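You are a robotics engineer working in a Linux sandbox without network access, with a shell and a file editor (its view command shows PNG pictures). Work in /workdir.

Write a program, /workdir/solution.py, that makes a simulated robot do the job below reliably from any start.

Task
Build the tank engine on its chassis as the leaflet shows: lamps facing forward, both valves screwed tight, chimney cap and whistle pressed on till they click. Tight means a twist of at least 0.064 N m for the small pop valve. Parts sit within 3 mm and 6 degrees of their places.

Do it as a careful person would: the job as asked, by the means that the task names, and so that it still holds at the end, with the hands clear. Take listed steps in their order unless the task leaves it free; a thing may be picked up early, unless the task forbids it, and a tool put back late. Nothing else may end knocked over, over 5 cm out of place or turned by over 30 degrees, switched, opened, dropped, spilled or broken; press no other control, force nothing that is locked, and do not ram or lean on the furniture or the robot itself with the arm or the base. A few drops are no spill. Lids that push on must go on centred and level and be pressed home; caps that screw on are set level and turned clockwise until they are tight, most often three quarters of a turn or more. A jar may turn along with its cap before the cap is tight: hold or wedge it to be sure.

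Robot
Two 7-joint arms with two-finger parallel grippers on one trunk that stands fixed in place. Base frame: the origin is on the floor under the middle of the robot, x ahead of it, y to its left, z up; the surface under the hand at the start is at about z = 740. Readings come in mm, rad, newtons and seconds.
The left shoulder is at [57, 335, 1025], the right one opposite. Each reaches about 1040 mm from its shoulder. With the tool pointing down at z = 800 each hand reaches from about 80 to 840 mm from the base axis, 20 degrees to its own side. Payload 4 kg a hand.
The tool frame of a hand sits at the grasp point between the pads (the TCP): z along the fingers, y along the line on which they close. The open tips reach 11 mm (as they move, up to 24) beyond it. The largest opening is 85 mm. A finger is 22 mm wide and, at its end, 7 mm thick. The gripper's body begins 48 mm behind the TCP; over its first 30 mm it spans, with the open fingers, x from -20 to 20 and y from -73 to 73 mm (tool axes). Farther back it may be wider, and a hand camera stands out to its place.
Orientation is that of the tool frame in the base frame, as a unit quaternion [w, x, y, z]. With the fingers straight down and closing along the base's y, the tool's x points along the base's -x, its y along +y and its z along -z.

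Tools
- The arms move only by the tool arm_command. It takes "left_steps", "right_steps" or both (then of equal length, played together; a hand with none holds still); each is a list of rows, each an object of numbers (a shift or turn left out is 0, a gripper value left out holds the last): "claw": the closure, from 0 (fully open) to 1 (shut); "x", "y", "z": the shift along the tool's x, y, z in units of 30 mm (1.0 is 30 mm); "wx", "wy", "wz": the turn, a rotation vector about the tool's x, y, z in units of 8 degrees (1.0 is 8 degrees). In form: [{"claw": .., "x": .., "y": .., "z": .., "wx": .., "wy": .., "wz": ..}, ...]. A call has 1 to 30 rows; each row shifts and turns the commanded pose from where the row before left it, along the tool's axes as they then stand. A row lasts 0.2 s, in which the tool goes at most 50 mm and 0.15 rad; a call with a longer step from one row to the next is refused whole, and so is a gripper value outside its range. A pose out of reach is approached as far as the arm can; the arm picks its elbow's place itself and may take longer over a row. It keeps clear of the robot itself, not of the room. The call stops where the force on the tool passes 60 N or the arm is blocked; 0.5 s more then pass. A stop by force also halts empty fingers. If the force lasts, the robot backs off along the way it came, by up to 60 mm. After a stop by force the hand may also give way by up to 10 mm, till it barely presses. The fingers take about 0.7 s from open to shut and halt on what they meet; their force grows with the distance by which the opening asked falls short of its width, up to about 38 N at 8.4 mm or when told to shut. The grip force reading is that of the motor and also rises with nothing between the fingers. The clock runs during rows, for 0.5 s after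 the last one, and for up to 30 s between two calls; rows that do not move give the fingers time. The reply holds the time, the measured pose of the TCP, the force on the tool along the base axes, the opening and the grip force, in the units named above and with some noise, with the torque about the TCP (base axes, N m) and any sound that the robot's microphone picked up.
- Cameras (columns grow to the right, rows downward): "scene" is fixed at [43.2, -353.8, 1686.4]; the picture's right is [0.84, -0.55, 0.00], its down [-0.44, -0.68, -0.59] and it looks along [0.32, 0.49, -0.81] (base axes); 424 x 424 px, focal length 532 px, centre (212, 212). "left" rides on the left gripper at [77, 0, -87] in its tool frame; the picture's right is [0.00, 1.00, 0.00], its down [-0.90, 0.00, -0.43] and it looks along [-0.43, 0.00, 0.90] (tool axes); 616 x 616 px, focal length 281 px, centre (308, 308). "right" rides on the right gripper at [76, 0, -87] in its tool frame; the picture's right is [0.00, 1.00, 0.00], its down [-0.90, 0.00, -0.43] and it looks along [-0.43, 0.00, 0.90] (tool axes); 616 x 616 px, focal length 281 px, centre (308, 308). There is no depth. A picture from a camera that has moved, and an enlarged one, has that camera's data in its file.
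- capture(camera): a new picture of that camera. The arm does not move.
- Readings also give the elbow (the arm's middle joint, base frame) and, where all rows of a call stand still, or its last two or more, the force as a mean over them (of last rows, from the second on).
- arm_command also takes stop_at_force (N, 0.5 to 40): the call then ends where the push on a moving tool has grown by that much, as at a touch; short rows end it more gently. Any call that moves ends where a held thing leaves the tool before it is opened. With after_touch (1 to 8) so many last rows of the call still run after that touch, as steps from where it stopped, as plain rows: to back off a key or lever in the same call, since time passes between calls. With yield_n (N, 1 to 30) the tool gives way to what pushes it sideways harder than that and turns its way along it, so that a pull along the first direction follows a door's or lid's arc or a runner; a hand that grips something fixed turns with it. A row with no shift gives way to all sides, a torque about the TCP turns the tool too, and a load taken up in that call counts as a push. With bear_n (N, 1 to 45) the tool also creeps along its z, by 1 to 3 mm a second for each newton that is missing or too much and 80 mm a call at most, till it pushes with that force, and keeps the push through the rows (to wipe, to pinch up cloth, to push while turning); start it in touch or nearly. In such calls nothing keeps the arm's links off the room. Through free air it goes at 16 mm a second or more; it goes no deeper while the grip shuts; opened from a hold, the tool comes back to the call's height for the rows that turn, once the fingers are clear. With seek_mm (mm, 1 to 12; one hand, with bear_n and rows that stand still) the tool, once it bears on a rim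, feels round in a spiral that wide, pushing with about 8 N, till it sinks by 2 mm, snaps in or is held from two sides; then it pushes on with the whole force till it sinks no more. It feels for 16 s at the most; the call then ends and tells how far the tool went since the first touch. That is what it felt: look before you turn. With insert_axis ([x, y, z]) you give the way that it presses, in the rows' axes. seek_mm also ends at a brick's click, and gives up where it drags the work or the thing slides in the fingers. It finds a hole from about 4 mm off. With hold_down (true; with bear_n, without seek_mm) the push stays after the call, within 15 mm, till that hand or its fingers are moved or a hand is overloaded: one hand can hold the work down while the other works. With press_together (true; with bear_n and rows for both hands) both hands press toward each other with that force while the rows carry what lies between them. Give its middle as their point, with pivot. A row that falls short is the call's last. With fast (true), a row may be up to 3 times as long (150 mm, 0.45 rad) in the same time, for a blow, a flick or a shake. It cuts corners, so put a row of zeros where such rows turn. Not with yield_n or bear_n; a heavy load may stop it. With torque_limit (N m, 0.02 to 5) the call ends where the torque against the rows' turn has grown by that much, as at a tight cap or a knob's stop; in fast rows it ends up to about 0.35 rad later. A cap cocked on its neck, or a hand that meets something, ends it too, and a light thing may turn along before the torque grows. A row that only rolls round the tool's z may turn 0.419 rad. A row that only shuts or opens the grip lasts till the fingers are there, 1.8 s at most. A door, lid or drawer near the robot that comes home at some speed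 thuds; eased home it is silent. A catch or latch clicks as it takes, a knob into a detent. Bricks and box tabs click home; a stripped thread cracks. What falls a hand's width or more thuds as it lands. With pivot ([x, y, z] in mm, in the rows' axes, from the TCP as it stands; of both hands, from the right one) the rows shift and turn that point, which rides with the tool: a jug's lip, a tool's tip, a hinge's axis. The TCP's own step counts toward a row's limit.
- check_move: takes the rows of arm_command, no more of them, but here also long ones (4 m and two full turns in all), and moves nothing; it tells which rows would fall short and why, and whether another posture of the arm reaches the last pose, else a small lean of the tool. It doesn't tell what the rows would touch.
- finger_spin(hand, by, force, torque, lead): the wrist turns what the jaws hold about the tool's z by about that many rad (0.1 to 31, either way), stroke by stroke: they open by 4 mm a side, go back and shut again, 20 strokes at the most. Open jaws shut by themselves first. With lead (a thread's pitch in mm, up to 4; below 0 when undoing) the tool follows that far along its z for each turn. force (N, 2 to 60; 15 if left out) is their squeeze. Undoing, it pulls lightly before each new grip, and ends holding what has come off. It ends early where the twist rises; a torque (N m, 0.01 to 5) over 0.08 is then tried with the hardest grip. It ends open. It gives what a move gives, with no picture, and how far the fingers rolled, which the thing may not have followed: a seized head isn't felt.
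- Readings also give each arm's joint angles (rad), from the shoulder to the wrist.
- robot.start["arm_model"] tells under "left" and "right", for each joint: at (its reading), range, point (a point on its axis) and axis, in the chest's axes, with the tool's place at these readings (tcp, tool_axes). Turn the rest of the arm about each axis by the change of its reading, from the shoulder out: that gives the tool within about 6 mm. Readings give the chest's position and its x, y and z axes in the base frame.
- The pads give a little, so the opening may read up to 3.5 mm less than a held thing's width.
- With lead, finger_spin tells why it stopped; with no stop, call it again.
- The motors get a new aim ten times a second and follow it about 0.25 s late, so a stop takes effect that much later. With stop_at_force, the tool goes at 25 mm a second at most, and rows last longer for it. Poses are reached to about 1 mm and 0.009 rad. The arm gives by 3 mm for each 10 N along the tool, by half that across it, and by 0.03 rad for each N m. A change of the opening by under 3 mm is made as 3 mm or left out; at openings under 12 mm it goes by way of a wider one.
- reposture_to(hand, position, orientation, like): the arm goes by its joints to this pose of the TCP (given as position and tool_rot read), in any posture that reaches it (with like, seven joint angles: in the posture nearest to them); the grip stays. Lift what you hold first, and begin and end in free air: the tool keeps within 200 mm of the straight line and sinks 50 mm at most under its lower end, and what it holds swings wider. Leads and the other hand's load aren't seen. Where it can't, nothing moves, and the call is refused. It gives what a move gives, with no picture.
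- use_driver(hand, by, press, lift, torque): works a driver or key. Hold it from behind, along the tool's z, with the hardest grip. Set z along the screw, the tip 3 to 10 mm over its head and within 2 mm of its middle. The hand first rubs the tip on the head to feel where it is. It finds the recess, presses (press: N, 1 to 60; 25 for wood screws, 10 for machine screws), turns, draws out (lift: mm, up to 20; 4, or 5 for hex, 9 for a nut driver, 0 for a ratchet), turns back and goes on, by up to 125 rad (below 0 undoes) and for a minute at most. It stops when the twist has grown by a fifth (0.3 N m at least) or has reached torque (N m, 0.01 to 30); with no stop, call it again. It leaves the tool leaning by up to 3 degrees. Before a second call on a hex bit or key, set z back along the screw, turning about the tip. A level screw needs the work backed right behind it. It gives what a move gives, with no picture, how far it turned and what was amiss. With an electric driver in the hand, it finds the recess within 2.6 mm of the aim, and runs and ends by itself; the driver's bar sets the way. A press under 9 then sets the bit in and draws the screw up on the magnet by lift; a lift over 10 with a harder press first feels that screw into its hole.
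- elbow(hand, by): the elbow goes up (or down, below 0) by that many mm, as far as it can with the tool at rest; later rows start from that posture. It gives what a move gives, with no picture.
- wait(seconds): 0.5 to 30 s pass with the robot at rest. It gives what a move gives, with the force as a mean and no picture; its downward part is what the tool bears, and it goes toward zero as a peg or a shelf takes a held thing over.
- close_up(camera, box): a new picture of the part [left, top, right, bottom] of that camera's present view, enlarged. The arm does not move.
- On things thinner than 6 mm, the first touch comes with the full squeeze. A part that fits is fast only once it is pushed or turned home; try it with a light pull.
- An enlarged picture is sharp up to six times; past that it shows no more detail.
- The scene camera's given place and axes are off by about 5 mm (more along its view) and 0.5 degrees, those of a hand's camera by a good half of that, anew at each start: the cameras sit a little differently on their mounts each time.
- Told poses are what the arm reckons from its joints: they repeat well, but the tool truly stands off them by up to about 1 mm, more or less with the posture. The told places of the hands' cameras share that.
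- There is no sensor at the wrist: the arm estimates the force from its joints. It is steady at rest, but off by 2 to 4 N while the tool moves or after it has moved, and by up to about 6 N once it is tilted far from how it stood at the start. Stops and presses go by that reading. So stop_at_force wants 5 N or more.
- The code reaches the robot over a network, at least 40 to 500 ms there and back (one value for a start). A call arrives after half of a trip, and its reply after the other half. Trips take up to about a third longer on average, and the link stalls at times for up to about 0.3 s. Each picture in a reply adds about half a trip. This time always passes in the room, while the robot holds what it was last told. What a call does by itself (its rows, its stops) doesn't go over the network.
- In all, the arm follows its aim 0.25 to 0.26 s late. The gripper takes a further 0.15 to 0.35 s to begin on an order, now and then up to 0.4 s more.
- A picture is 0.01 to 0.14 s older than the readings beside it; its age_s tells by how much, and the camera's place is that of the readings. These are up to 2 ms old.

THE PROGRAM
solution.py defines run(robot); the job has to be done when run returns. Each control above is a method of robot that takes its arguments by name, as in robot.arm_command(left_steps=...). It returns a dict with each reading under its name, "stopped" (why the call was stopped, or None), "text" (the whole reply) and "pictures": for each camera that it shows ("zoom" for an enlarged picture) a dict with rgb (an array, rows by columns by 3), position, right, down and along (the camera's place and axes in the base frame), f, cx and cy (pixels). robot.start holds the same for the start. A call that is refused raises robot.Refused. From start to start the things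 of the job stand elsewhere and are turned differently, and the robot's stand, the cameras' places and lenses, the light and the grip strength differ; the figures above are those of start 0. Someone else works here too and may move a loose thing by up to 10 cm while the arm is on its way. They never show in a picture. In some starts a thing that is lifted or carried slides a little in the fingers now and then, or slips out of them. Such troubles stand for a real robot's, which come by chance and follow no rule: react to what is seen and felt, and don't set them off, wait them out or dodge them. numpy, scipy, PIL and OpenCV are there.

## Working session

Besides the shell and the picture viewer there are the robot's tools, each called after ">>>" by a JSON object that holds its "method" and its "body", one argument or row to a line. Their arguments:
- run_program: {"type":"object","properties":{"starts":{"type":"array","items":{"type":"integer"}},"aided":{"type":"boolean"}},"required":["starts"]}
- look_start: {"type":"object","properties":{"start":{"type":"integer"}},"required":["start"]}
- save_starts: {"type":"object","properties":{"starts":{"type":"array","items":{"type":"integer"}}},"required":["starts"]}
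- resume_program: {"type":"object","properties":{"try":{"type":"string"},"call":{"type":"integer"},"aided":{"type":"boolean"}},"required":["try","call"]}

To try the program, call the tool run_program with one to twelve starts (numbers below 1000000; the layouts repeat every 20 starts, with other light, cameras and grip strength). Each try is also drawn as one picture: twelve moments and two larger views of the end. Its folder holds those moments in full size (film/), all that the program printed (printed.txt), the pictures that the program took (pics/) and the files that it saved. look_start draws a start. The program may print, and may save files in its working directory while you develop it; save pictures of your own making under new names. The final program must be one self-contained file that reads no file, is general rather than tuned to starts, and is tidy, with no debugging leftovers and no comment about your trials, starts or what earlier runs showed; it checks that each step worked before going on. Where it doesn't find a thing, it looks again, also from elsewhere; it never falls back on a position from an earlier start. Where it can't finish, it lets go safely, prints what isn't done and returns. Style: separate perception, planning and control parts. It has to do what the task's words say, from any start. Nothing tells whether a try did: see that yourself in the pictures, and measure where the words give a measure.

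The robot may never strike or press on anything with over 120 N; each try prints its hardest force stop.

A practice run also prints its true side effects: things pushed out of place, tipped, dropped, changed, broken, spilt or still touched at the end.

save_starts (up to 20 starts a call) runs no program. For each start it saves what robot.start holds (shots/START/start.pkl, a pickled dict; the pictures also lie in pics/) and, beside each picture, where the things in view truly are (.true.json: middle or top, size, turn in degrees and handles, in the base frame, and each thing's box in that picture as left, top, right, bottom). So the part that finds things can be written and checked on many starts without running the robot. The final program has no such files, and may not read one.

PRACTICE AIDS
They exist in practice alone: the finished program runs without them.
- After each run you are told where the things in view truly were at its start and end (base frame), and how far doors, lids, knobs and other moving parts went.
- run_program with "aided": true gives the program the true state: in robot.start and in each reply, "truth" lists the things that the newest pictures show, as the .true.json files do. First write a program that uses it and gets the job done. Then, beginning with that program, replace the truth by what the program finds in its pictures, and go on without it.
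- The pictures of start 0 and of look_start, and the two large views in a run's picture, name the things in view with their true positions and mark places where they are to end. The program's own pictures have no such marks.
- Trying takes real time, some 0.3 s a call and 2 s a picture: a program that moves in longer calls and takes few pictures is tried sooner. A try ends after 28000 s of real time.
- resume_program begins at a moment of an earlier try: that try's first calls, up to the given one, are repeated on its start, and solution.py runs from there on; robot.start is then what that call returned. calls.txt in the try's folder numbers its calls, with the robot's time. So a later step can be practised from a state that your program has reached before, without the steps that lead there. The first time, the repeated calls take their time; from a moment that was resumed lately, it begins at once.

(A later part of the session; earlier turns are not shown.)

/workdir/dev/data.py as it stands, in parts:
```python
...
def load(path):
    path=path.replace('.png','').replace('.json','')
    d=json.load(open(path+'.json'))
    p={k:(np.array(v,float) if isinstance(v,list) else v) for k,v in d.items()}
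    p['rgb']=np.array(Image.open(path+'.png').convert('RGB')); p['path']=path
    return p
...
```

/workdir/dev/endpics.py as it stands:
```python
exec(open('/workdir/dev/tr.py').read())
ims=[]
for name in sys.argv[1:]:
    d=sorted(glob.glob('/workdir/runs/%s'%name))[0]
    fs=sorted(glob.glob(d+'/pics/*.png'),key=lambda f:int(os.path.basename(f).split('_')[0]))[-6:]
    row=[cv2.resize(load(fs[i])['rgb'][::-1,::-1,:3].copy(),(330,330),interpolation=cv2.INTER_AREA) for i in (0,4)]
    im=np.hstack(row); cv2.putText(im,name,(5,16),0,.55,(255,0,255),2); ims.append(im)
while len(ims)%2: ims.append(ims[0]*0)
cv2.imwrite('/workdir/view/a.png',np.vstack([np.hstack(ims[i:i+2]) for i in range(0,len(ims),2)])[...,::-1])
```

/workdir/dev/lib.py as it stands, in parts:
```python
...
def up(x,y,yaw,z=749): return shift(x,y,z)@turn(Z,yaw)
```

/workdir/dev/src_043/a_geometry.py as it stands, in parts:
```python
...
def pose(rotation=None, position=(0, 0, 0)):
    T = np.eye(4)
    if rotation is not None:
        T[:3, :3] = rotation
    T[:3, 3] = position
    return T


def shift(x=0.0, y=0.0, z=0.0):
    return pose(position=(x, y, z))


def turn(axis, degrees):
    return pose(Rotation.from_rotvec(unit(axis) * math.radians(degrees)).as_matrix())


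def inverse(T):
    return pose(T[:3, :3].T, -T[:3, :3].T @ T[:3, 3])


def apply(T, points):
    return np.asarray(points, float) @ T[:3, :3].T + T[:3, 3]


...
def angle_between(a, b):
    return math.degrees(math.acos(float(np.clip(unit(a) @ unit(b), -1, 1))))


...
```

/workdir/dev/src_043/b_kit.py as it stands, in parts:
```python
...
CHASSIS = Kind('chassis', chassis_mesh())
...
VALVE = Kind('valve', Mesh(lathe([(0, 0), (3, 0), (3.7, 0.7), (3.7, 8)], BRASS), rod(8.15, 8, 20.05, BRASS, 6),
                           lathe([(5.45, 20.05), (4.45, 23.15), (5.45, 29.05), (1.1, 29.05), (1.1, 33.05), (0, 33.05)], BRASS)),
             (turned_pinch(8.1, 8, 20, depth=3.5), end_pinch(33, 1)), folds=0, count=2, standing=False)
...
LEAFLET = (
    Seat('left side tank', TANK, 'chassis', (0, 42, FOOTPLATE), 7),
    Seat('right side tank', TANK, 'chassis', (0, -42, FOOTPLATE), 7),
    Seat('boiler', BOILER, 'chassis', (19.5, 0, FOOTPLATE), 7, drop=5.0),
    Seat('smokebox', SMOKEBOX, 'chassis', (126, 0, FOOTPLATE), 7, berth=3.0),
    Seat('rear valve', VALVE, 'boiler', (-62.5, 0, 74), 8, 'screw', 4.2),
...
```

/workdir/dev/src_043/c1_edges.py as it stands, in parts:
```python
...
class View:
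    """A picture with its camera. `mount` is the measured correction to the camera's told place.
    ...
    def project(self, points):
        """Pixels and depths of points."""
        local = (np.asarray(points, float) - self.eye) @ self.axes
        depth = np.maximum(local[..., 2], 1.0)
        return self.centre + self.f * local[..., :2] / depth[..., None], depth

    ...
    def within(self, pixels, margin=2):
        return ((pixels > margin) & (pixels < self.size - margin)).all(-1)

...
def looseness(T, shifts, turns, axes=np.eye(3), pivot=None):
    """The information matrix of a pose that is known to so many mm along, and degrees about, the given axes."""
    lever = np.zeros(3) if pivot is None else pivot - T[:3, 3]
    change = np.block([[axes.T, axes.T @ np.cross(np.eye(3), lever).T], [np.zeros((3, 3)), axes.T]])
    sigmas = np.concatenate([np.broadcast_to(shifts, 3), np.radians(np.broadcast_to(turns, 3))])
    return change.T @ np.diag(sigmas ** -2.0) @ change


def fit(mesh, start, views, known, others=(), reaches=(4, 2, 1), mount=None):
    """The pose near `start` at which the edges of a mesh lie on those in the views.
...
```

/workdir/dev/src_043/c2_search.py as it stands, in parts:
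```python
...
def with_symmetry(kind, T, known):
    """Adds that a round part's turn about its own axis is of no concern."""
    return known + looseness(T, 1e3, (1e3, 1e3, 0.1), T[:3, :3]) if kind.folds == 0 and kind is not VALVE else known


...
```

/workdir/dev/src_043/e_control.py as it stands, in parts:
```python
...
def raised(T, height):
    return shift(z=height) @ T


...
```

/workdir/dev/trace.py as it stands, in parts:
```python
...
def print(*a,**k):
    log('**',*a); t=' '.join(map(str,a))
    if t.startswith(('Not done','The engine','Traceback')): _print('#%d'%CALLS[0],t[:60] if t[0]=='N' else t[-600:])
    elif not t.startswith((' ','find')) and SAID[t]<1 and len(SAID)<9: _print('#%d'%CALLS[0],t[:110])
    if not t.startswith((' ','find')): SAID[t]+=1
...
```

>>> {"method": "run_program", "body": {
  "starts": [1000,1001,1002,1003,1004,1005,1006,1007,1008,1009,1010,1011]
}}

```text
start 1000: the program ran to its end; ended at 1272 s after 729 calls; force stops 0; side effects: none; picture: runs/043_start1000/film.png
truly, at the start (base frame, mm): engine chassis middle [382.0, 237.0, 789.0], turned -92.0 degrees; side tank middle [318.0, 500.0, 772.0], turned -90.0 degrees; filler lid middle [281.0, 507.0, 755.0], turned 27.0 degrees; small sandbox middle [451.0, -75.0, 759.0], turned -178.0 degrees; engine headlamp middle [283.0, -10.0, 758.0], turned -73.0 degrees; side tank middle [378.0, 500.0, 772.0], turned -90.0 degrees; filler lid middle [261.0, 438.0, 755.0], turned -39.0 degrees; small sandbox middle [427.0, -2.0, 759.0], turned 169.0 degrees; engine headlamp middle [277.0, 148.0, 758.0], turned -118.0 degrees; smokebox middle [269.0, 65.0, 792.0], turned 84.0 degrees; engine boiler middle [505.0, 206.0, 795.0], turned -90.0 degrees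; chimney middle [320.0, -12.0, 767.0], turned -54.0 degrees; brass dome cover middle [540.0, -31.0, 763.0], turned 34.0 degrees; coal bunker middle [520.0, 525.0, 774.0], turned 0.0 degrees; coal load middle [442.0, 512.0, 758.0], turned 0.0 degrees; engine cab middle [521.0, 378.0, 793.0], turned 0.0 degrees
truly, at the end (base frame, mm): engine chassis middle [382.0, 237.0, 789.0], turned -92.0 degrees; side tank middle [424.0, 236.0, 845.0], turned -92.0 degrees; filler lid middle [422.0, 192.0, 868.0], turned -12.0 degrees; small sandbox middle [423.0, 120.0, 832.0], turned -92.0 degrees; engine headlamp middle [419.0, 74.0, 831.0], turned -92.0 degrees; side tank middle [341.0, 239.0, 845.0], turned -92.0 degrees; filler lid middle [339.0, 194.0, 868.0], turned -103.0 degrees; small sandbox middle [334.0, 123.0, 832.0], turned 88.0 degrees; engine headlamp middle [335.0, 77.0, 831.0], turned -91.0 degrees; smokebox middle [377.0, 112.0, 865.0], turned -92.0 degrees; engine boiler middle [382.0, 217.0, 868.0], turned -92.0 degrees; chimney middle [378.0, 112.0, 916.0], turned 16.0 degrees; brass dome cover middle [381.0, 192.0, 910.0], turned 42.0 degrees; coal bunker middle [387.0, 382.0, 847.0], turned -92.0 degrees; coal load middle [388.0, 382.0, 874.0], turned -92.0 degrees; engine cab middle [386.0, 330.0, 866.0], turned 88.0 degrees
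The engine is built.

start 1001: the program ran to its end; ended at 1279 s after 788 calls; force stops 0; side effects: none; picture: runs/043_start1001/film.png
truly, at the start (base frame, mm): engine chassis middle [465.0, 200.0, 789.0], turned -90.0 degrees; side tank middle [418.0, 500.0, 772.0], turned -90.0 degrees; filler lid middle [364.0, 530.0, 755.0], turned -90.0 degrees; small sandbox middle [450.0, -60.0, 759.0], turned -87.0 degrees; engine headlamp middle [380.0, 96.0, 758.0], turned 128.0 degrees; side tank middle [478.0, 500.0, 772.0], turned -90.0 degrees; filler lid middle [375.0, 451.0, 755.0], turned -137.0 degrees; small sandbox middle [415.0, -100.0, 759.0], turned -90.0 degrees; engine headlamp middle [371.0, 42.0, 758.0], turned -47.0 degrees; smokebox middle [579.0, -58.0, 792.0], turned 100.0 degrees; engine boiler middle [605.0, 206.0, 795.0], turned -90.0 degrees; chimney middle [473.0, -16.0, 767.0], turned -27.0 degrees; brass dome cover middle [564.0, 8.0, 763.0], turned -48.0 degrees; coal bunker middle [620.0, 525.0, 774.0], turned 0.0 degrees; coal load middle [524.0, 504.0, 758.0], turned -1.0 degrees; engine cab middle [621.0, 378.0, 793.0], turned 0.0 degrees
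truly, at the end (base frame, mm): engine chassis middle [465.0, 200.0, 789.0], turned -90.0 degrees; side tank middle [423.0, 200.0, 845.0], turned -90.0 degrees; filler lid middle [507.0, 156.0, 868.0], turned -122.0 degrees; small sandbox middle [509.0, 85.0, 832.0], turned -90.0 degrees; engine headlamp middle [507.0, 38.0, 831.0], turned -90.0 degrees; side tank middle [507.0, 200.0, 845.0], turned -90.0 degrees; filler lid middle [423.0, 156.0, 868.0], turned -144.0 degrees; small sandbox middle [421.0, 84.0, 832.0], turned 90.0 degrees; engine headlamp middle [423.0, 38.0, 831.0], turned -90.0 degrees; smokebox middle [465.0, 75.0, 865.0], turned -90.0 degrees; engine boiler middle [465.0, 181.0, 868.0], turned -90.0 degrees; chimney middle [465.0, 75.0, 916.0], turned -10.0 degrees; brass dome cover middle [465.0, 156.0, 910.0], turned -57.0 degrees; coal bunker middle [465.0, 345.0, 847.0], turned -90.0 degrees; coal load middle [466.0, 345.0, 874.0], turned -90.0 degrees; engine cab middle [465.0, 293.0, 866.0], turned 90.0 degrees
smokebox: the smokebox slipped out of the fingers
roof: the roof slipped out of the fingers
The engine is built.

start 1002: the program ran to its end; ended at 1515 s after 932 calls; force stops 0; side effects: none; picture: runs/043_start1002/film.png
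truly, at the start (base frame, mm): engine chassis middle [365.0, 200.0, 789.0], turned -90.0 degrees; side tank middle [318.0, 500.0, 772.0], turned -90.0 degrees; filler lid middle [270.0, 525.0, 755.0], turned -128.0 degrees; small sandbox middle [279.0, -38.0, 759.0], turned -168.0 degrees; engine headlamp middle [261.0, 6.0, 758.0], turned 10.0 degrees; side tank middle [409.0, 418.0, 772.0], turned -4.0 degrees; filler lid middle [277.0, 482.0, 755.0], turned 75.0 degrees; small sandbox middle [336.0, -114.0, 759.0], turned -101.0 degrees; engine headlamp middle [392.0, -101.0, 758.0], turned -95.0 degrees; smokebox middle [398.0, -36.0, 792.0], turned -117.0 degrees; engine boiler middle [505.0, 206.0, 795.0], turned -90.0 degrees; chimney middle [263.0, 88.0, 767.0], turned 130.0 degrees; brass dome cover middle [539.0, -122.0, 763.0], turned 146.0 degrees; coal bunker middle [529.0, 517.0, 774.0], turned -154.0 degrees; coal load middle [442.0, 512.0, 758.0], turned 0.0 degrees; engine cab middle [521.0, 378.0, 793.0], turned 0.0 degrees
truly, at the end (base frame, mm): engine chassis middle [365.0, 200.0, 789.0], turned -90.0 degrees; side tank middle [407.0, 200.0, 845.0], turned -90.0 degrees; filler lid middle [406.0, 156.0, 868.0], turned -166.0 degrees; small sandbox middle [321.0, 85.0, 832.0], turned -90.0 degrees; engine headlamp middle [323.0, 38.0, 831.0], turned -91.0 degrees; side tank middle [323.0, 200.0, 845.0], turned -90.0 degrees; filler lid middle [323.0, 156.0, 868.0], turned 71.0 degrees; small sandbox middle [409.0, 84.0, 832.0], turned 90.0 degrees; engine headlamp middle [407.0, 38.0, 831.0], turned -90.0 degrees; smokebox middle [365.0, 75.0, 865.0], turned -90.0 degrees; engine boiler middle [365.0, 181.0, 868.0], turned -90.0 degrees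; chimney middle [366.0, 74.0, 916.0], turned 46.0 degrees; brass dome cover middle [365.0, 156.0, 910.0], turned 107.0 degrees; coal bunker middle [365.0, 345.0, 847.0], turned -90.0 degrees; coal load middle [366.0, 346.0, 874.0], turned -90.0 degrees; engine cab middle [365.0, 294.0, 866.0], turned 90.0 degrees
rear valve: the valve is not where it was
rear valve: the valve slipped out of the fingers
left sandbox: the sandbox slipped out of the fingers
The engine is built.

start 1003: the program ran to its end; ended at 1285 s after 733 calls; force stops 0; side effects: none; picture: runs/043_start1003/film.png
truly, at the start (base frame, mm): engine chassis middle [465.0, 250.0, 789.0], turned -90.0 degrees; side tank middle [418.0, 550.0, 772.0], turned -90.0 degrees; filler lid middle [549.0, 497.0, 755.0], turned -134.0 degrees; small sandbox middle [376.0, 169.0, 759.0], turned -63.0 degrees; engine headlamp middle [558.0, 45.0, 758.0], turned -23.0 degrees; side tank middle [478.0, 550.0, 772.0], turned -90.0 degrees; filler lid middle [360.0, 484.0, 755.0], turned -147.0 degrees; small sandbox middle [414.0, 26.0, 759.0], turned 124.0 degrees; engine headlamp middle [628.0, -4.0, 758.0], turned 27.0 degrees; smokebox middle [570.0, -4.0, 792.0], turned -90.0 degrees; engine boiler middle [612.0, 256.0, 795.0], turned -69.0 degrees; chimney middle [412.0, -25.0, 767.0], turned 170.0 degrees; brass dome cover middle [508.0, -51.0, 763.0], turned -26.0 degrees; coal bunker middle [620.0, 575.0, 774.0], turned 0.0 degrees; coal load middle [545.0, 580.0, 758.0], turned 167.0 degrees; engine cab middle [621.0, 428.0, 793.0], turned 0.0 degrees
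truly, at the end (base frame, mm): engine chassis middle [465.0, 250.0, 789.0], turned -90.0 degrees; side tank middle [424.0, 250.0, 845.0], turned -90.0 degrees; filler lid middle [507.0, 207.0, 868.0], turned -99.0 degrees; small sandbox middle [421.0, 134.0, 832.0], turned -89.0 degrees; engine headlamp middle [507.0, 88.0, 831.0], turned -89.0 degrees; side tank middle [507.0, 251.0, 845.0], turned -90.0 degrees; filler lid middle [424.0, 206.0, 868.0], turned -168.0 degrees; small sandbox middle [509.0, 134.0, 832.0], turned -90.0 degrees; engine headlamp middle [423.0, 88.0, 831.0], turned -90.0 degrees; smokebox middle [465.0, 125.0, 865.0], turned -90.0 degrees; engine boiler middle [465.0, 231.0, 868.0], turned -90.0 degrees; chimney middle [465.0, 125.0, 916.0], turned 169.0 degrees; brass dome cover middle [465.0, 205.0, 910.0], turned -7.0 degrees; coal bunker middle [465.0, 395.0, 847.0], turned -90.0 degrees; coal load middle [466.0, 394.0, 874.0], turned 90.0 degrees; engine cab middle [465.0, 343.0, 866.0], turned -90.0 degrees
The engine is built.

start 1004: the program ran to its end; ended at 1369 s after 794 calls; force stops 0; side effects: none; picture: runs/043_start1004/film.png
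truly, at the start (base frame, mm): engine chassis middle [465.0, 200.0, 789.0], turned -90.0 degrees; side tank middle [418.0, 500.0, 772.0], turned -90.0 degrees; filler lid middle [364.0, 530.0, 755.0], turned -90.0 degrees; small sandbox middle [388.0, -51.0, 759.0], turned -145.0 degrees; engine headlamp middle [363.0, 47.0, 758.0], turned -93.0 degrees; side tank middle [478.0, 500.0, 772.0], turned -90.0 degrees; filler lid middle [364.0, 475.0, 755.0], turned -90.0 degrees; small sandbox middle [415.0, -100.0, 759.0], turned -90.0 degrees; engine headlamp middle [558.0, 2.0, 758.0], turned 97.0 degrees; smokebox middle [538.0, -79.0, 792.0], turned 108.0 degrees; engine boiler middle [576.0, 224.0, 795.0], turned -89.0 degrees; chimney middle [601.0, -98.0, 767.0], turned -114.0 degrees; brass dome cover middle [635.0, -52.0, 763.0], turned 124.0 degrees; coal bunker middle [620.0, 525.0, 774.0], turned 0.0 degrees; coal load middle [542.0, 512.0, 758.0], turned 0.0 degrees; engine cab middle [625.0, 391.0, 793.0], turned 103.0 degrees
truly, at the end (base frame, mm): engine chassis middle [465.0, 200.0, 789.0], turned -90.0 degrees; side tank middle [423.0, 200.0, 845.0], turned -90.0 degrees; filler lid middle [507.0, 156.0, 868.0], turned -116.0 degrees; small sandbox middle [510.0, 84.0, 832.0], turned 90.0 degrees; engine headlamp middle [508.0, 39.0, 831.0], turned -90.0 degrees; side tank middle [507.0, 200.0, 845.0], turned -90.0 degrees; filler lid middle [424.0, 156.0, 868.0], turned -114.0 degrees; small sandbox middle [422.0, 84.0, 832.0], turned 90.0 degrees; engine headlamp middle [424.0, 38.0, 831.0], turned -89.0 degrees; smokebox middle [466.0, 75.0, 865.0], turned -90.0 degrees; engine boiler middle [465.0, 181.0, 868.0], turned -90.0 degrees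; chimney middle [466.0, 75.0, 916.0], turned -90.0 degrees; brass dome cover middle [465.0, 155.0, 910.0], turned 95.0 degrees; coal bunker middle [465.0, 345.0, 847.0], turned -90.0 degrees; coal load middle [466.0, 344.0, 874.0], turned -90.0 degrees; engine cab middle [465.0, 293.0, 866.0], turned 90.0 degrees
right side tank: the side tank slipped out of the fingers
dome cover: the dome cover slipped out of the fingers
roof: the roof slipped out of the fingers
The engine is built.

start 1005: the program ran to its end; ended at 1524 s after 738 calls; force stops 0; side effects: none; picture: runs/043_start1005/film.png
truly, at the start (base frame, mm): engine chassis middle [515.0, 150.0, 789.0], turned -90.0 degrees; side tank middle [468.0, 450.0, 772.0], turned -90.0 degrees; filler lid middle [414.0, 480.0, 755.0], turned -90.0 degrees; small sandbox middle [682.0, -103.0, 759.0], turned -114.0 degrees; engine headlamp middle [687.0, 7.0, 758.0], turned -120.0 degrees; side tank middle [528.0, 450.0, 772.0], turned -90.0 degrees; filler lid middle [414.0, 425.0, 755.0], turned -90.0 degrees; small sandbox middle [411.0, 85.0, 759.0], turned -16.0 degrees; engine headlamp middle [635.0, -47.0, 758.0], turned 152.0 degrees; smokebox middle [599.0, -114.0, 792.0], turned -13.0 degrees; engine boiler middle [655.0, 156.0, 795.0], turned -90.0 degrees; chimney middle [674.0, -145.0, 767.0], turned -79.0 degrees; brass dome cover middle [421.0, -96.0, 763.0], turned -13.0 degrees; coal bunker middle [680.0, 446.0, 774.0], turned -55.0 degrees; coal load middle [592.0, 462.0, 758.0], turned 0.0 degrees; engine cab middle [671.0, 328.0, 793.0], turned 0.0 degrees
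truly, at the end (base frame, mm): engine chassis middle [515.0, 150.0, 789.0], turned -90.0 degrees; side tank middle [557.0, 151.0, 845.0], turned -90.0 degrees; filler lid middle [558.0, 106.0, 868.0], turned -103.0 degrees; small sandbox middle [559.0, 35.0, 832.0], turned 90.0 degrees; engine headlamp middle [473.0, -12.0, 831.0], turned -91.0 degrees; side tank middle [473.0, 151.0, 845.0], turned -90.0 degrees; filler lid middle [472.0, 106.0, 868.0], turned -90.0 degrees; small sandbox middle [471.0, 34.0, 832.0], turned 90.0 degrees; engine headlamp middle [557.0, -12.0, 831.0], turned -90.0 degrees; smokebox middle [515.0, 25.0, 865.0], turned -90.0 degrees; engine boiler middle [515.0, 131.0, 868.0], turned -90.0 degrees; chimney middle [515.0, 25.0, 916.0], turned -59.0 degrees; brass dome cover middle [515.0, 105.0, 910.0], turned -25.0 degrees; coal bunker middle [515.0, 296.0, 847.0], turned -90.0 degrees; coal load middle [516.0, 296.0, 874.0], turned -90.0 degrees; engine cab middle [515.0, 243.0, 866.0], turned 90.0 degrees
right sandbox: the right arm cannot take the planned grip
The engine is built.

start 1006: the program ran to its end; ended at 1372 s after 830 calls; force stops 0; side effects: none; picture: runs/043_start1006/film.png
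truly, at the start (base frame, mm): engine chassis middle [415.0, 150.0, 789.0], turned -90.0 degrees; side tank middle [368.0, 450.0, 772.0], turned -90.0 degrees; filler lid middle [314.0, 480.0, 755.0], turned -90.0 degrees; small sandbox middle [324.0, -17.0, 759.0], turned 40.0 degrees; engine headlamp middle [335.0, -66.0, 758.0], turned 56.0 degrees; side tank middle [428.0, 450.0, 772.0], turned -90.0 degrees; filler lid middle [326.0, 383.0, 755.0], turned 38.0 degrees; small sandbox middle [463.0, -148.0, 759.0], turned 81.0 degrees; engine headlamp middle [522.0, -14.0, 758.0], turned -72.0 degrees; smokebox middle [520.0, -104.0, 792.0], turned -90.0 degrees; engine boiler middle [562.0, 169.0, 795.0], turned 66.0 degrees; chimney middle [462.0, -94.0, 767.0], turned 0.0 degrees; brass dome cover middle [377.0, -123.0, 763.0], turned 76.0 degrees; coal bunker middle [570.0, 475.0, 774.0], turned 0.0 degrees; coal load middle [496.0, 433.0, 758.0], turned 161.0 degrees; engine cab middle [571.0, 328.0, 793.0], turned 0.0 degrees
truly, at the end (base frame, mm): engine chassis middle [415.0, 150.0, 789.0], turned -90.0 degrees; side tank middle [374.0, 150.0, 845.0], turned -90.0 degrees; filler lid middle [458.0, 106.0, 868.0], turned -114.0 degrees; small sandbox middle [371.0, 34.0, 832.0], turned 89.0 degrees; engine headlamp middle [373.0, -12.0, 831.0], turned -89.0 degrees; side tank middle [457.0, 150.0, 845.0], turned -90.0 degrees; filler lid middle [374.0, 106.0, 868.0], turned -122.0 degrees; small sandbox middle [459.0, 34.0, 832.0], turned -90.0 degrees; engine headlamp middle [457.0, -12.0, 831.0], turned -90.0 degrees; smokebox middle [416.0, 24.0, 865.0], turned -90.0 degrees; engine boiler middle [415.0, 130.0, 868.0], turned -90.0 degrees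; chimney middle [416.0, 23.0, 916.0], turned 1.0 degrees; brass dome cover middle [415.0, 104.0, 910.0], turned 65.0 degrees; coal bunker middle [416.0, 295.0, 847.0], turned -90.0 degrees; coal load middle [416.0, 295.0, 874.0], turned 90.0 degrees; engine cab middle [416.0, 243.0, 866.0], turned 90.0 degrees
boiler: the boiler slipped out of the fingers
coal: the coal slipped out of the fingers
whistle: the whistle slipped out of the fingers
The engine is built.

start 1007: the program ran to its end; ended at 1348 s after 813 calls; force stops 0; side effects: none; picture: runs/043_start1007/film.png
truly, at the start (base frame, mm): engine chassis middle [415.0, 200.0, 789.0], turned -90.0 degrees; side tank middle [368.0, 500.0, 772.0], turned -90.0 degrees; filler lid middle [314.0, 530.0, 755.0], turned -90.0 degrees; small sandbox middle [322.0, 44.0, 759.0], turned -5.0 degrees; engine headlamp middle [459.0, -53.0, 758.0], turned -164.0 degrees; side tank middle [428.0, 500.0, 772.0], turned -90.0 degrees; filler lid middle [328.0, 483.0, 755.0], turned 160.0 degrees; small sandbox middle [519.0, 20.0, 759.0], turned 14.0 degrees; engine headlamp middle [357.0, -73.0, 758.0], turned 73.0 degrees; smokebox middle [547.0, -44.0, 792.0], turned 27.0 degrees; engine boiler middle [555.0, 206.0, 795.0], turned -90.0 degrees; chimney middle [323.0, 183.0, 767.0], turned -120.0 degrees; brass dome cover middle [425.0, -105.0, 763.0], turned -90.0 degrees; coal bunker middle [570.0, 525.0, 774.0], turned 0.0 degrees; coal load middle [493.0, 470.0, 758.0], turned 165.0 degrees; engine cab middle [571.0, 378.0, 793.0], turned 0.0 degrees
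truly, at the end (base frame, mm): engine chassis middle [415.0, 200.0, 789.0], turned -90.0 degrees; side tank middle [373.0, 201.0, 845.0], turned -90.0 degrees; filler lid middle [456.0, 157.0, 868.0], turned -123.0 degrees; small sandbox middle [371.0, 84.0, 832.0], turned 90.0 degrees; engine headlamp middle [457.0, 38.0, 831.0], turned -90.0 degrees; side tank middle [457.0, 201.0, 845.0], turned -90.0 degrees; filler lid middle [372.0, 156.0, 868.0], turned 126.0 degrees; small sandbox middle [459.0, 85.0, 832.0], turned 90.0 degrees; engine headlamp middle [373.0, 39.0, 831.0], turned -90.0 degrees; smokebox middle [415.0, 75.0, 865.0], turned -90.0 degrees; engine boiler middle [415.0, 181.0, 868.0], turned -90.0 degrees; chimney middle [416.0, 75.0, 916.0], turned 163.0 degrees; brass dome cover middle [415.0, 156.0, 910.0], turned -85.0 degrees; coal bunker middle [415.0, 346.0, 847.0], turned -90.0 degrees; coal load middle [416.0, 345.0, 874.0], turned 90.0 degrees; engine cab middle [415.0, 293.0, 866.0], turned 90.0 degrees
rear valve: the valve is not where it was
whistle: the fingers met something on their way to the whistle
The engine is built.

start 1008: the program ran to its end; ended at 1466 s after 882 calls; force stops 0; side effects: none; picture: runs/043_start1008/film.png
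truly, at the start (base frame, mm): engine chassis middle [465.0, 150.0, 789.0], turned -90.0 degrees; side tank middle [416.0, 429.0, 772.0], turned 79.0 degrees; filler lid middle [364.0, 480.0, 755.0], turned -90.0 degrees; small sandbox middle [409.0, -159.0, 759.0], turned -4.0 degrees; engine headlamp middle [465.0, -105.0, 758.0], turned -138.0 degrees; side tank middle [478.0, 450.0, 772.0], turned -90.0 degrees; filler lid middle [364.0, 425.0, 755.0], turned -90.0 degrees; small sandbox middle [556.0, 61.0, 759.0], turned -87.0 degrees; engine headlamp middle [402.0, -68.0, 758.0], turned 103.0 degrees; smokebox middle [555.0, -122.0, 792.0], turned -8.0 degrees; engine boiler middle [605.0, 156.0, 795.0], turned -90.0 degrees; chimney middle [419.0, -119.0, 767.0], turned -154.0 degrees; brass dome cover middle [475.0, -155.0, 763.0], turned -90.0 degrees; coal bunker middle [620.0, 475.0, 774.0], turned 0.0 degrees; coal load middle [542.0, 462.0, 758.0], turned 0.0 degrees; engine cab middle [621.0, 328.0, 793.0], turned 0.0 degrees
truly, at the end (base frame, mm): engine chassis middle [465.0, 150.0, 789.0], turned -90.0 degrees; side tank middle [423.0, 150.0, 845.0], turned -90.0 degrees; filler lid middle [507.0, 106.0, 868.0], turned -115.0 degrees; small sandbox middle [509.0, 34.0, 832.0], turned -90.0 degrees; engine headlamp middle [508.0, -12.0, 831.0], turned -89.0 degrees; side tank middle [507.0, 150.0, 845.0], turned -90.0 degrees; filler lid middle [424.0, 105.0, 868.0], turned -99.0 degrees; small sandbox middle [421.0, 34.0, 832.0], turned 90.0 degrees; engine headlamp middle [424.0, -12.0, 831.0], turned -90.0 degrees; smokebox middle [465.0, 24.0, 865.0], turned -90.0 degrees; engine boiler middle [465.0, 130.0, 868.0], turned -90.0 degrees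; chimney middle [466.0, 24.0, 916.0], turned -166.0 degrees; brass dome cover middle [465.0, 105.0, 910.0], turned -74.0 degrees; coal bunker middle [466.0, 295.0, 847.0], turned -90.0 degrees; coal load middle [466.0, 295.0, 874.0], turned -90.0 degrees; engine cab middle [466.0, 243.0, 866.0], turned 90.0 degrees
right sandbox: the sandbox slipped out of the fingers
The engine is built.

start 1009: the program ran to its end; ended at 1246 s after 722 calls; force stops 0; side effects: none; picture: runs/043_start1009/film.png
truly, at the start (base frame, mm): engine chassis middle [515.0, 250.0, 789.0], turned -90.0 degrees; side tank middle [468.0, 550.0, 772.0], turned -90.0 degrees; filler lid middle [485.0, 458.0, 755.0], turned -90.0 degrees; small sandbox middle [467.0, 29.0, 759.0], turned -11.0 degrees; engine headlamp middle [622.0, 53.0, 758.0], turned -13.0 degrees; side tank middle [528.0, 550.0, 772.0], turned -90.0 degrees; filler lid middle [414.0, 525.0, 755.0], turned -90.0 degrees; small sandbox middle [428.0, 185.0, 759.0], turned -87.0 degrees; engine headlamp middle [517.0, -9.0, 758.0], turned 91.0 degrees; smokebox middle [605.0, 0.0, 792.0], turned 114.0 degrees; engine boiler middle [655.0, 256.0, 795.0], turned -90.0 degrees; chimney middle [468.0, -45.0, 767.0], turned -34.0 degrees; brass dome cover middle [525.0, -55.0, 763.0], turned -90.0 degrees; coal bunker middle [670.0, 575.0, 774.0], turned 0.0 degrees; coal load middle [590.0, 547.0, 758.0], turned -12.0 degrees; engine cab middle [690.0, 433.0, 793.0], turned 114.0 degrees
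truly, at the end (base frame, mm): engine chassis middle [515.0, 250.0, 789.0], turned -90.0 degrees; side tank middle [558.0, 250.0, 845.0], turned -90.0 degrees; filler lid middle [474.0, 206.0, 868.0], turned 27.0 degrees; small sandbox middle [560.0, 134.0, 832.0], turned 90.0 degrees; engine headlamp middle [473.0, 88.0, 831.0], turned -90.0 degrees; side tank middle [474.0, 250.0, 845.0], turned -90.0 degrees; small sandbox middle [472.0, 134.0, 832.0], turned -91.0 degrees; engine headlamp middle [558.0, 88.0, 831.0], turned -90.0 degrees; smokebox middle [515.0, 125.0, 865.0], turned -90.0 degrees; engine boiler middle [515.0, 231.0, 868.0], turned -90.0 degrees; chimney middle [515.0, 124.0, 916.0], turned -3.0 degrees; brass dome cover middle [515.0, 205.0, 910.0], turned -58.0 degrees; coal bunker middle [516.0, 395.0, 847.0], turned -90.0 degrees; coal load middle [516.0, 395.0, 874.0], turned -90.0 degrees; engine cab middle [515.0, 343.0, 866.0], turned 90.0 degrees; cab roof middle [516.0, 343.0, 917.0], turned -90.0 degrees
The engine is built.

start 1010: the program ran to its end; ended at 1744 s after 863 calls; force stops 0; side effects: none; picture: runs/043_start1010/film.png
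truly, at the start (base frame, mm): engine chassis middle [365.0, 100.0, 789.0], turned -90.0 degrees; side tank middle [318.0, 400.0, 772.0], turned -90.0 degrees; filler lid middle [370.0, 308.0, 755.0], turned 94.0 degrees; small sandbox middle [477.0, -17.0, 759.0], turned -113.0 degrees; engine headlamp middle [264.0, -128.0, 758.0], turned -90.0 degrees; side tank middle [378.0, 400.0, 772.0], turned -90.0 degrees; filler lid middle [322.0, 311.0, 755.0], turned 93.0 degrees; small sandbox middle [314.0, -185.0, 759.0], turned -148.0 degrees; engine headlamp middle [478.0, -127.0, 758.0], turned -146.0 degrees; smokebox middle [484.0, -186.0, 792.0], turned -16.0 degrees; engine boiler middle [505.0, 106.0, 795.0], turned -90.0 degrees; chimney middle [538.0, -176.0, 767.0], turned 7.0 degrees; brass dome cover middle [375.0, -205.0, 763.0], turned -90.0 degrees; coal bunker middle [520.0, 425.0, 774.0], turned 0.0 degrees; coal load middle [442.0, 412.0, 758.0], turned 0.0 degrees; engine cab middle [534.0, 294.0, 793.0], turned -112.0 degrees
truly, at the end (base frame, mm): engine chassis middle [365.0, 100.0, 789.0], turned -90.0 degrees; side tank middle [323.0, 100.0, 845.0], turned -90.0 degrees; filler lid middle [324.0, 56.0, 868.0], turned 172.0 degrees; small sandbox middle [321.0, -16.0, 832.0], turned 90.0 degrees; engine headlamp middle [324.0, -61.0, 831.0], turned -90.0 degrees; side tank middle [407.0, 100.0, 845.0], turned -90.0 degrees; filler lid middle [407.0, 56.0, 868.0], turned -6.0 degrees; small sandbox middle [409.0, -15.0, 832.0], turned 90.0 degrees; engine headlamp middle [407.0, -62.0, 831.0], turned -90.0 degrees; smokebox middle [365.0, -25.0, 865.0], turned -90.0 degrees; engine boiler middle [365.0, 81.0, 868.0], turned -90.0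 degrees; chimney middle [365.0, -25.0, 916.0], turned 35.0 degrees; brass dome cover middle [365.0, 55.0, 910.0], turned -77.0 degrees; coal bunker middle [366.0, 245.0, 847.0], turned 90.0 degrees; coal load middle [366.0, 246.0, 874.0], turned 89.0 degrees; engine cab middle [365.0, 193.0, 866.0], turned -90.0 degrees
front valve: the valve slipped out of the fingers
whistle: the right arm cannot take the planned grip
left lamp: the lamp slipped out of the fingers
The engine is built.

start 1011: the program ran to its end; ended at 1474 s after 702 calls; force stops 0; side effects: none; picture: runs/043_start1011/film.png
truly, at the start (base frame, mm): engine chassis middle [465.0, 150.0, 789.0], turned -90.0 degrees; side tank middle [418.0, 450.0, 772.0], turned -90.0 degrees; filler lid middle [373.0, 466.0, 755.0], turned -43.0 degrees; small sandbox middle [598.0, -83.0, 759.0], turned 140.0 degrees; engine headlamp middle [557.0, 98.0, 758.0], turned 0.0 degrees; side tank middle [491.0, 485.0, 772.0], turned -85.0 degrees; filler lid middle [364.0, 425.0, 755.0], turned -90.0 degrees; small sandbox middle [628.0, -130.0, 759.0], turned 168.0 degrees; engine headlamp middle [377.0, -48.0, 758.0], turned -13.0 degrees; smokebox middle [478.0, -155.0, 792.0], turned 143.0 degrees; engine boiler middle [605.0, 156.0, 795.0], turned -90.0 degrees; chimney middle [374.0, -9.0, 767.0], turned -42.0 degrees; brass dome cover middle [370.0, 95.0, 763.0], turned 75.0 degrees; coal bunker middle [620.0, 475.0, 774.0], turned 0.0 degrees; coal load middle [542.0, 462.0, 758.0], turned 0.0 degrees; engine cab middle [621.0, 328.0, 793.0], turned 0.0 degrees
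truly, at the end (base frame, mm): engine chassis middle [465.0, 150.0, 789.0], turned -90.0 degrees; side tank middle [423.0, 150.0, 845.0], turned -90.0 degrees; filler lid middle [508.0, 106.0, 868.0], turned -72.0 degrees; small sandbox middle [422.0, 35.0, 832.0], turned 90.0 degrees; engine headlamp middle [507.0, -12.0, 831.0], turned -90.0 degrees; side tank middle [508.0, 150.0, 845.0], turned -90.0 degrees; filler lid middle [423.0, 105.0, 868.0], turned -89.0 degrees; small sandbox middle [510.0, 34.0, 832.0], turned -91.0 degrees; engine headlamp middle [424.0, -12.0, 831.0], turned -90.0 degrees; smokebox middle [466.0, 24.0, 865.0], turned -90.0 degrees; engine boiler middle [465.0, 130.0, 868.0], turned -90.0 degrees; chimney middle [466.0, 24.0, 916.0], turned 36.0 degrees; brass dome cover middle [466.0, 105.0, 910.0], turned 150.0 degrees; coal bunker middle [465.0, 295.0, 847.0], turned -90.0 degrees; coal load middle [466.0, 296.0, 874.0], turned -90.0 degrees; engine cab middle [466.0, 243.0, 866.0], turned 90.0 degrees
bunker: the bunker is not where it was
The engine is built.
```

```bash
cd /workdir; ls runs/043_start1000 runs/043_start1000/film; head -c 900 runs/043_start1000/calls.txt; echo; grep -E "finger_spin|bear" runs/043_start1000/calls.txt | cut -c1-300; python dev/endpics.py 043_start10{00,01,02,03,04,05,06,07,08,09,10,11}
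```

```text
runs/043_start1000:
calls.txt
film
film.png
pics
printed.txt
solution.py

runs/043_start1000/film:
00_0s.png
01_24s.png
02_69s.png
03_94s.png
04_174s.png
05_216s.png
06_300s.png
07_467s.png
08_733s.png
09_902s.png
10_1171s.png
11_1272s.png
1 0.2 s check_move
2 3.9 s arm_command
3 4.0 s check_move
4 7.2 s arm_command
5 7.3 s capture
6 7.5 s check_move
7 9.8 s arm_command
8 9.8 s capture
9 10.0 s check_move
10 12.1 s arm_command
11 12.2 s capture
12 17.9 s check_move
13 21.1 s arm_command
14 24.3 s arm_command
15 24.4 s close_up
16 24.6 s check_move
17 28.5 s arm_command
18 28.6 s close_up
19 28.8 s check_move
20 32.2 s arm_command
21 35.2 s arm_command
22 35.3 s close_up
23 35.5 s check_move
24 39.3 s arm_command
25 39.4 s close_up
26 39.8 s check_move
27 43.2 s arm_command
28 43.4 s check_move
29 48.0 s arm_command
30 48.1 s close_up
31 48.4 s check_move
32 52.2 s arm_command
33 52.3 s close_up
34 52.5 s check_move
35 55.9 s arm_command
36 58.9 s arm_command
37 59.0 s close_up
38 59.2 s check_move
39 63.0 s arm_command
40 63.2 s close_up
41 64.9 s check_move
42 67.2 s arm_command
43 67.3 s close_up
44 67.5 s check_move
45 
215 374.1 s finger_spin
218 421.2 s finger_spin
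287 570.9 s finger_spin
290 627.6 s finger_spin
```

View /workdir/view/a.png

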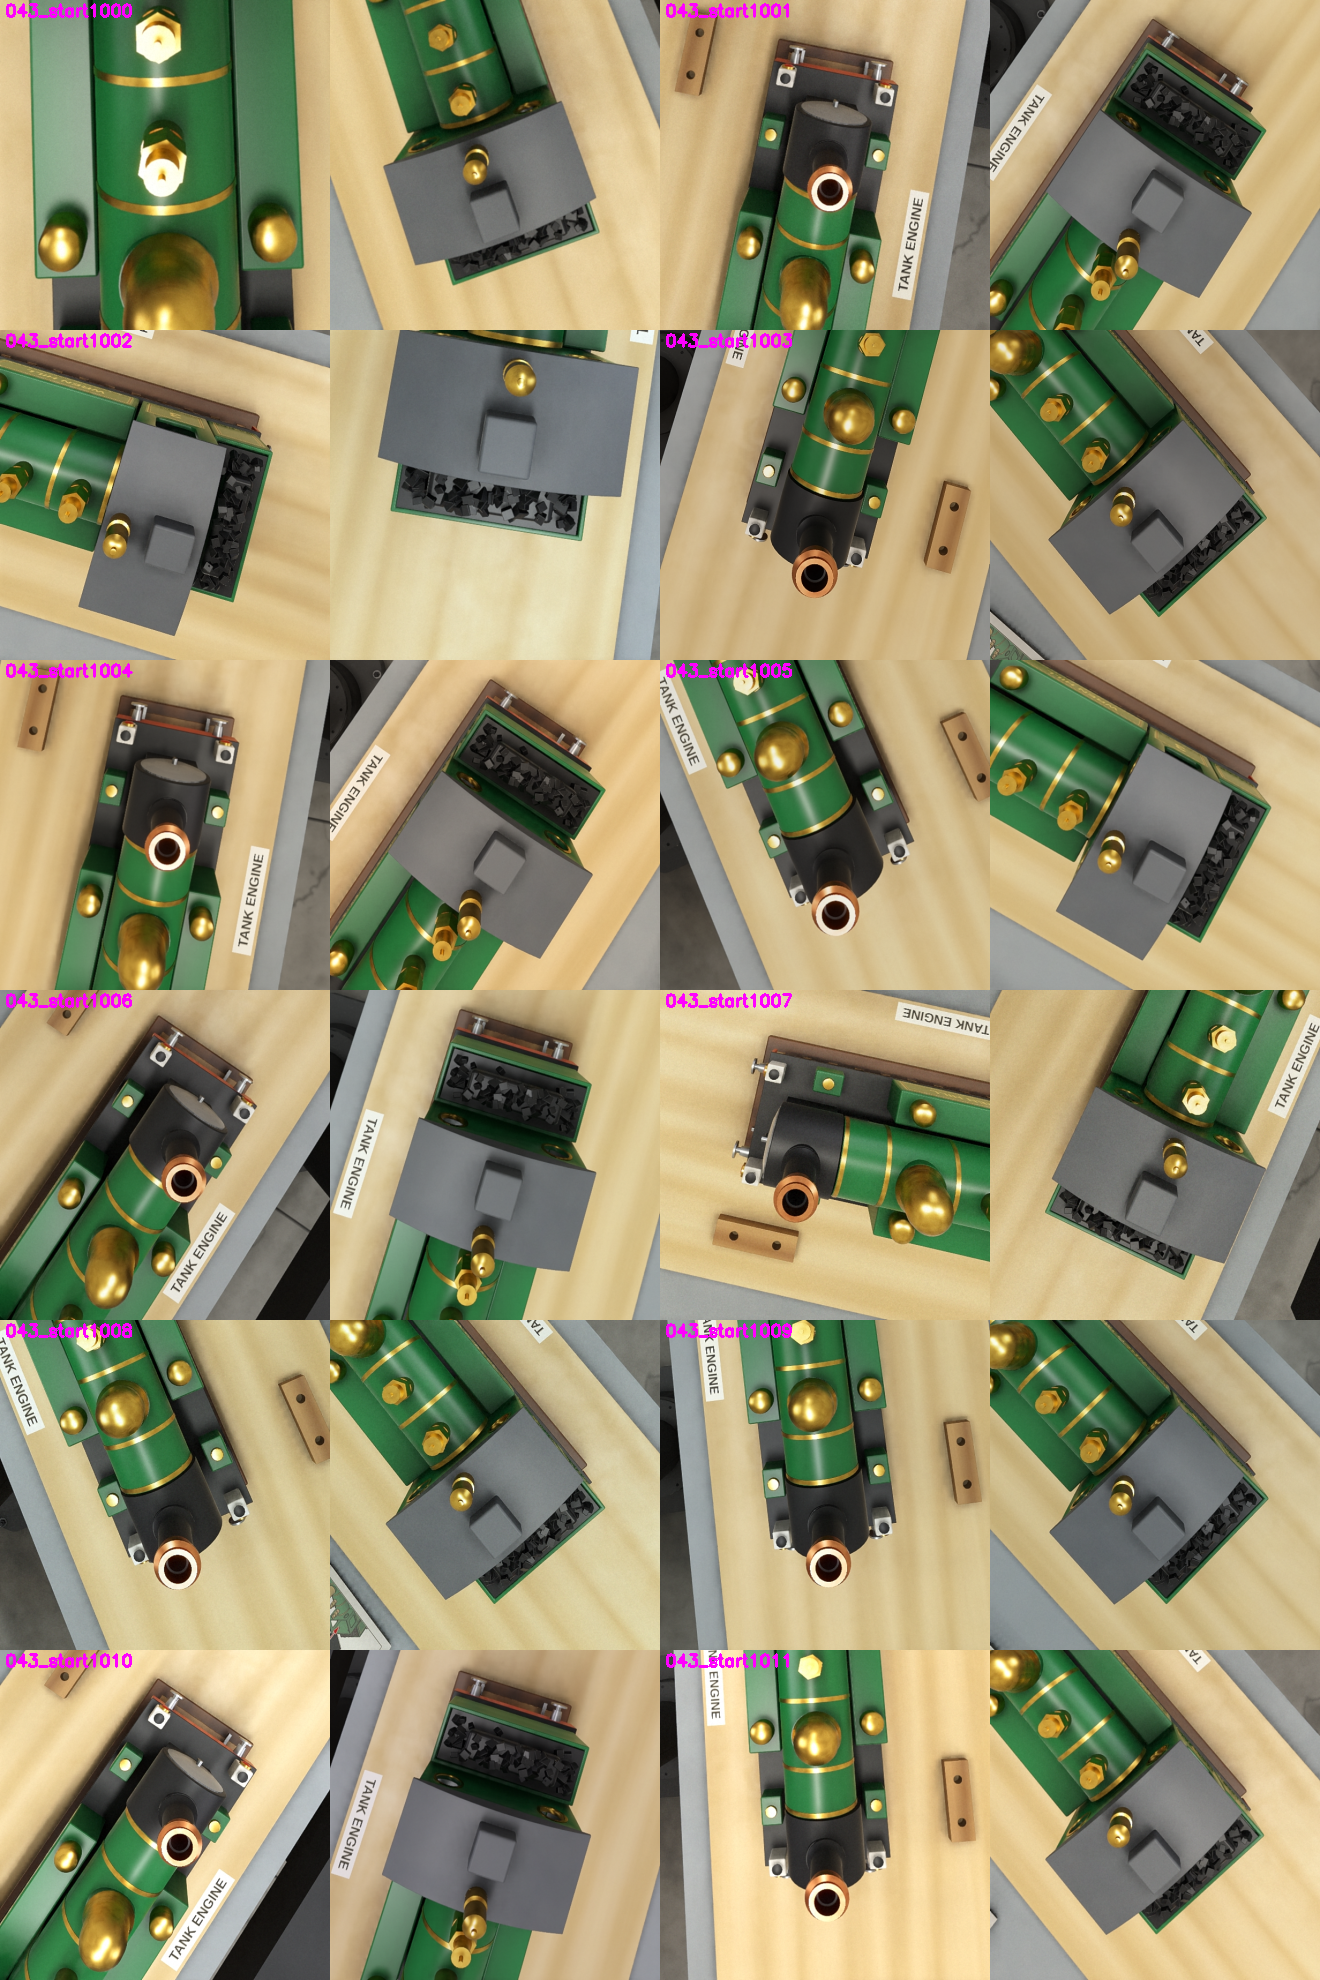

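```bash
cd /workdir && cat > dev/endmeasure.py <<'EOF'
"""Offline: from the last pictures of a run, where valves, cap, roof and whistle sit on what carries them (mm, deg)."""
exec(open('/workdir/dev/tr.py').read())
CH={0:(382,237,-92),1:(465,200,-90),2:(365,200,-90),3:(465,250,-90),4:(465,200,-90),5:(515,150,-90),6:(415,150,-90),7:(415,200,-90),8:(465,150,-90),9:(515,250,-90),10:(365,100,-90),11:(465,150,-90),
    13:(465,150,-90),14:(515,200,-90),15:(415,200,-90),17:(515,200,-90),19:(465,200,-90)}
for a in sys.argv[1:]:
    if '=' in a: k,v=a.split('='); CH[int(k)]=tuple(map(float,v.split(',')))
for name in [a for a in sys.argv[1:] if '=' not in a]:
    d='/workdir/runs/'+name; x,y,yaw=CH[int(name.split('start')[1])%20]
    fs=sorted(glob.glob(d+'/pics/*.png'),key=lambda f:int(os.path.basename(f).split('_')[0]))[-12:]
    views=[View(load(f)) for f in fs]; views=[v for v in views if v.eye[2]>1020]
    P={'chassis':up(x,y,yaw)}; K={'chassis':CHASSIS}
    for s in LEAFLET: P[s.name]=P[s.on]@shift(*s.at); K[s.name]=s.kind
    skins=lambda names:[(K[n].mesh,P[n]) for n in names]
    class Whole(Mesh):
        def __init__(s,names):
            ms=[(K[n].mesh,inverse(P['chassis'])@P[n]) for n in names]; off=np.cumsum([0]+[len(m.quads) for m,_ in ms])
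            s.quads=np.concatenate([apply(T,m.quads) for m,T in ms]); s.colours=np.concatenate([m.colours for m,_ in ms]); s.ends=np.concatenate([apply(T,m.ends) for m,T in ms])
            s.sides=np.concatenate([m.sides+o for (m,_),o in zip(ms,off)]); s.sharp=np.concatenate([m.sharp for m,_ in ms]); s.normals=np.concatenate([m.normals@T[:3,:3].T for m,T in ms])
            s.offsets=(s.normals*s.quads[:,0]).sum(1); c=s.quads.reshape(-1,3); s.middle=(c.min(0)+c.max(0))/2; s.radius=np.linalg.norm(c-s.middle,axis=1).max()
    small=['rear valve','front valve','chimney cap','whistle']
    W=Whole([n for n in P if n not in small+['coal']])
    for v in views:
        fit(W,P['chassis'],[v],looseness(P['chassis'],.01,.01),skins(small),(7,5,3,2,1.5,1),mount=np.eye(4))
    out=[]
    for n in ['roof']+small:
        s=[s for s in LEAFLET if s.name==n][0]; k=K[n]; others=skins([m for m in P if m!=n]); vs=[v for v in views if v.within(v.project(apply(P[n],k.mesh.middle))[0],15)]
        def f(kind,T,oth,sh=2,tu=(3,3,20)): return fit(kind.mesh,T,vs,with_symmetry(kind,T,looseness(T,sh,tu,pivot=apply(T,kind.mesh.middle))),oth,(4,2.5,1.5,1))
        r=max((f(k,raised(P[n],h)@turn(Z,a),others) for a in ((0,15,30,45) if k is VALVE else (0,)) for h in (0,3)),key=lambda r:r.support)
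        e=r.pose[:3,3]-P[n][:3,3]; out.append('%s xy %.1f z %+.1f tilt %.1f s%.2f'%(n.split()[0],np.linalg.norm(e[:2]),e[2],angle_between(r.pose[:3,2],Z),r.support))
    print(name[-9:],len(views),' | '.join(out),flush=True)
EOF
OMP_NUM_THREADS=1 python dev/endmeasure.py 043_start10{00,01,02,03,04,05} > /tmp/m0.txt 2>&1 & OMP_NUM_THREADS=1 python dev/endmeasure.py 043_start10{06,07,08,09,10,11} > /tmp/m1.txt 2>&1; wait; cat /tmp/m0.txt /tmp/m1.txt
```

```text
start1000 9 roof xy 0.4 z +0.2 tilt 0.2 s0.56 | rear xy 0.3 z +0.2 tilt 1.2 s0.45 | front xy 0.1 z +0.3 tilt 0.8 s0.43 | chimney xy 0.5 z -0.3 tilt 0.5 s0.49 | whistle xy 0.6 z +0.3 tilt 1.5 s0.42
start1001 6 roof xy 0.3 z +0.3 tilt 0.3 s0.63 | rear xy 1.0 z +0.2 tilt 1.0 s0.58 | front xy 0.3 z +0.7 tilt 0.2 s0.60 | chimney xy 0.1 z -0.0 tilt 0.4 s0.74 | whistle xy 0.4 z +0.1 tilt 0.6 s0.53
start1002 9 roof xy 0.1 z +0.1 tilt 0.1 s0.68 | rear xy 0.6 z +0.1 tilt 0.7 s0.59 | front xy 0.7 z -0.7 tilt 0.6 s0.64 | chimney xy 0.7 z -0.2 tilt 0.2 s0.78 | whistle xy 0.2 z -0.2 tilt 0.8 s0.59
start1003 6 roof xy 0.1 z +0.1 tilt 0.2 s0.60 | rear xy 0.5 z +0.4 tilt 0.2 s0.53 | front xy 0.5 z +0.0 tilt 1.4 s0.51 | chimney xy 0.2 z +0.1 tilt 0.3 s0.56 | whistle xy 0.6 z +0.1 tilt 1.7 s0.48
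start1004 6 roof xy 0.1 z +0.2 tilt 0.2 s0.63 | rear xy 0.7 z +0.2 tilt 0.8 s0.57 | front xy 0.2 z +0.7 tilt 0.1 s0.55 | chimney xy 0.5 z +0.7 tilt 0.1 s0.52 | whistle xy 0.1 z +0.1 tilt 0.4 s0.55
start1005 6 roof xy 0.4 z +0.1 tilt 0.6 s0.59 | rear xy 0.4 z +0.8 tilt 0.6 s0.51 | front xy 0.6 z +0.3 tilt 1.9 s0.45 | chimney xy 0.3 z -0.1 tilt 0.4 s0.65 | whistle xy 0.8 z +0.5 tilt 1.0 s0.51
start1006 6 roof xy 0.3 z +0.1 tilt 0.5 s0.59 | rear xy 0.8 z +0.3 tilt 1.8 s0.47 | front xy 0.3 z +0.9 tilt 1.4 s0.55 | chimney xy 1.0 z +0.2 tilt 0.1 s0.73 | whistle xy 0.5 z -0.0 tilt 1.2 s0.43
start1007 6 roof xy 0.6 z -0.1 tilt 0.3 s0.60 | rear xy 0.3 z -0.2 tilt 1.4 s0.54 | front xy 0.1 z +0.9 tilt 0.2 s0.49 | chimney xy 0.8 z -0.4 tilt 0.5 s0.66 | whistle xy 0.6 z -0.2 tilt 0.4 s0.47
start1008 7 roof xy 0.4 z -0.1 tilt 0.2 s0.65 | rear xy 0.2 z -0.2 tilt 0.2 s0.61 | front xy 0.1 z +0.0 tilt 0.4 s0.52 | chimney xy 0.6 z -0.3 tilt 0.1 s0.78 | whistle xy 0.4 z -0.3 tilt 0.4 s0.57
start1009 6 roof xy 0.2 z +0.1 tilt 0.3 s0.59 | rear xy 0.5 z -0.1 tilt 0.7 s0.61 | front xy 0.2 z +0.2 tilt 0.2 s0.50 | chimney xy 0.4 z -0.3 tilt 0.2 s0.77 | whistle xy 0.4 z -0.3 tilt 0.6 s0.59
start1010 6 roof xy 0.4 z +0.2 tilt 0.3 s0.59 | rear xy 0.7 z +0.2 tilt 0.7 s0.46 | front xy 0.4 z +1.6 tilt 1.1 s0.57 | chimney xy 0.4 z -0.1 tilt 0.2 s0.71 | whistle xy 0.7 z +0.1 tilt 1.4 s0.43
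start1011 6 roof xy 0.4 z +0.3 tilt 0.4 s0.63 | rear xy 1.0 z +0.5 tilt 0.7 s0.55 | front xy 0.4 z +0.7 tilt 0.6 s0.54 | chimney xy 0.7 z +0.0 tilt 0.4 s0.51 | whistle xy 0.5 z +0.4 tilt 1.4 s0.45
```

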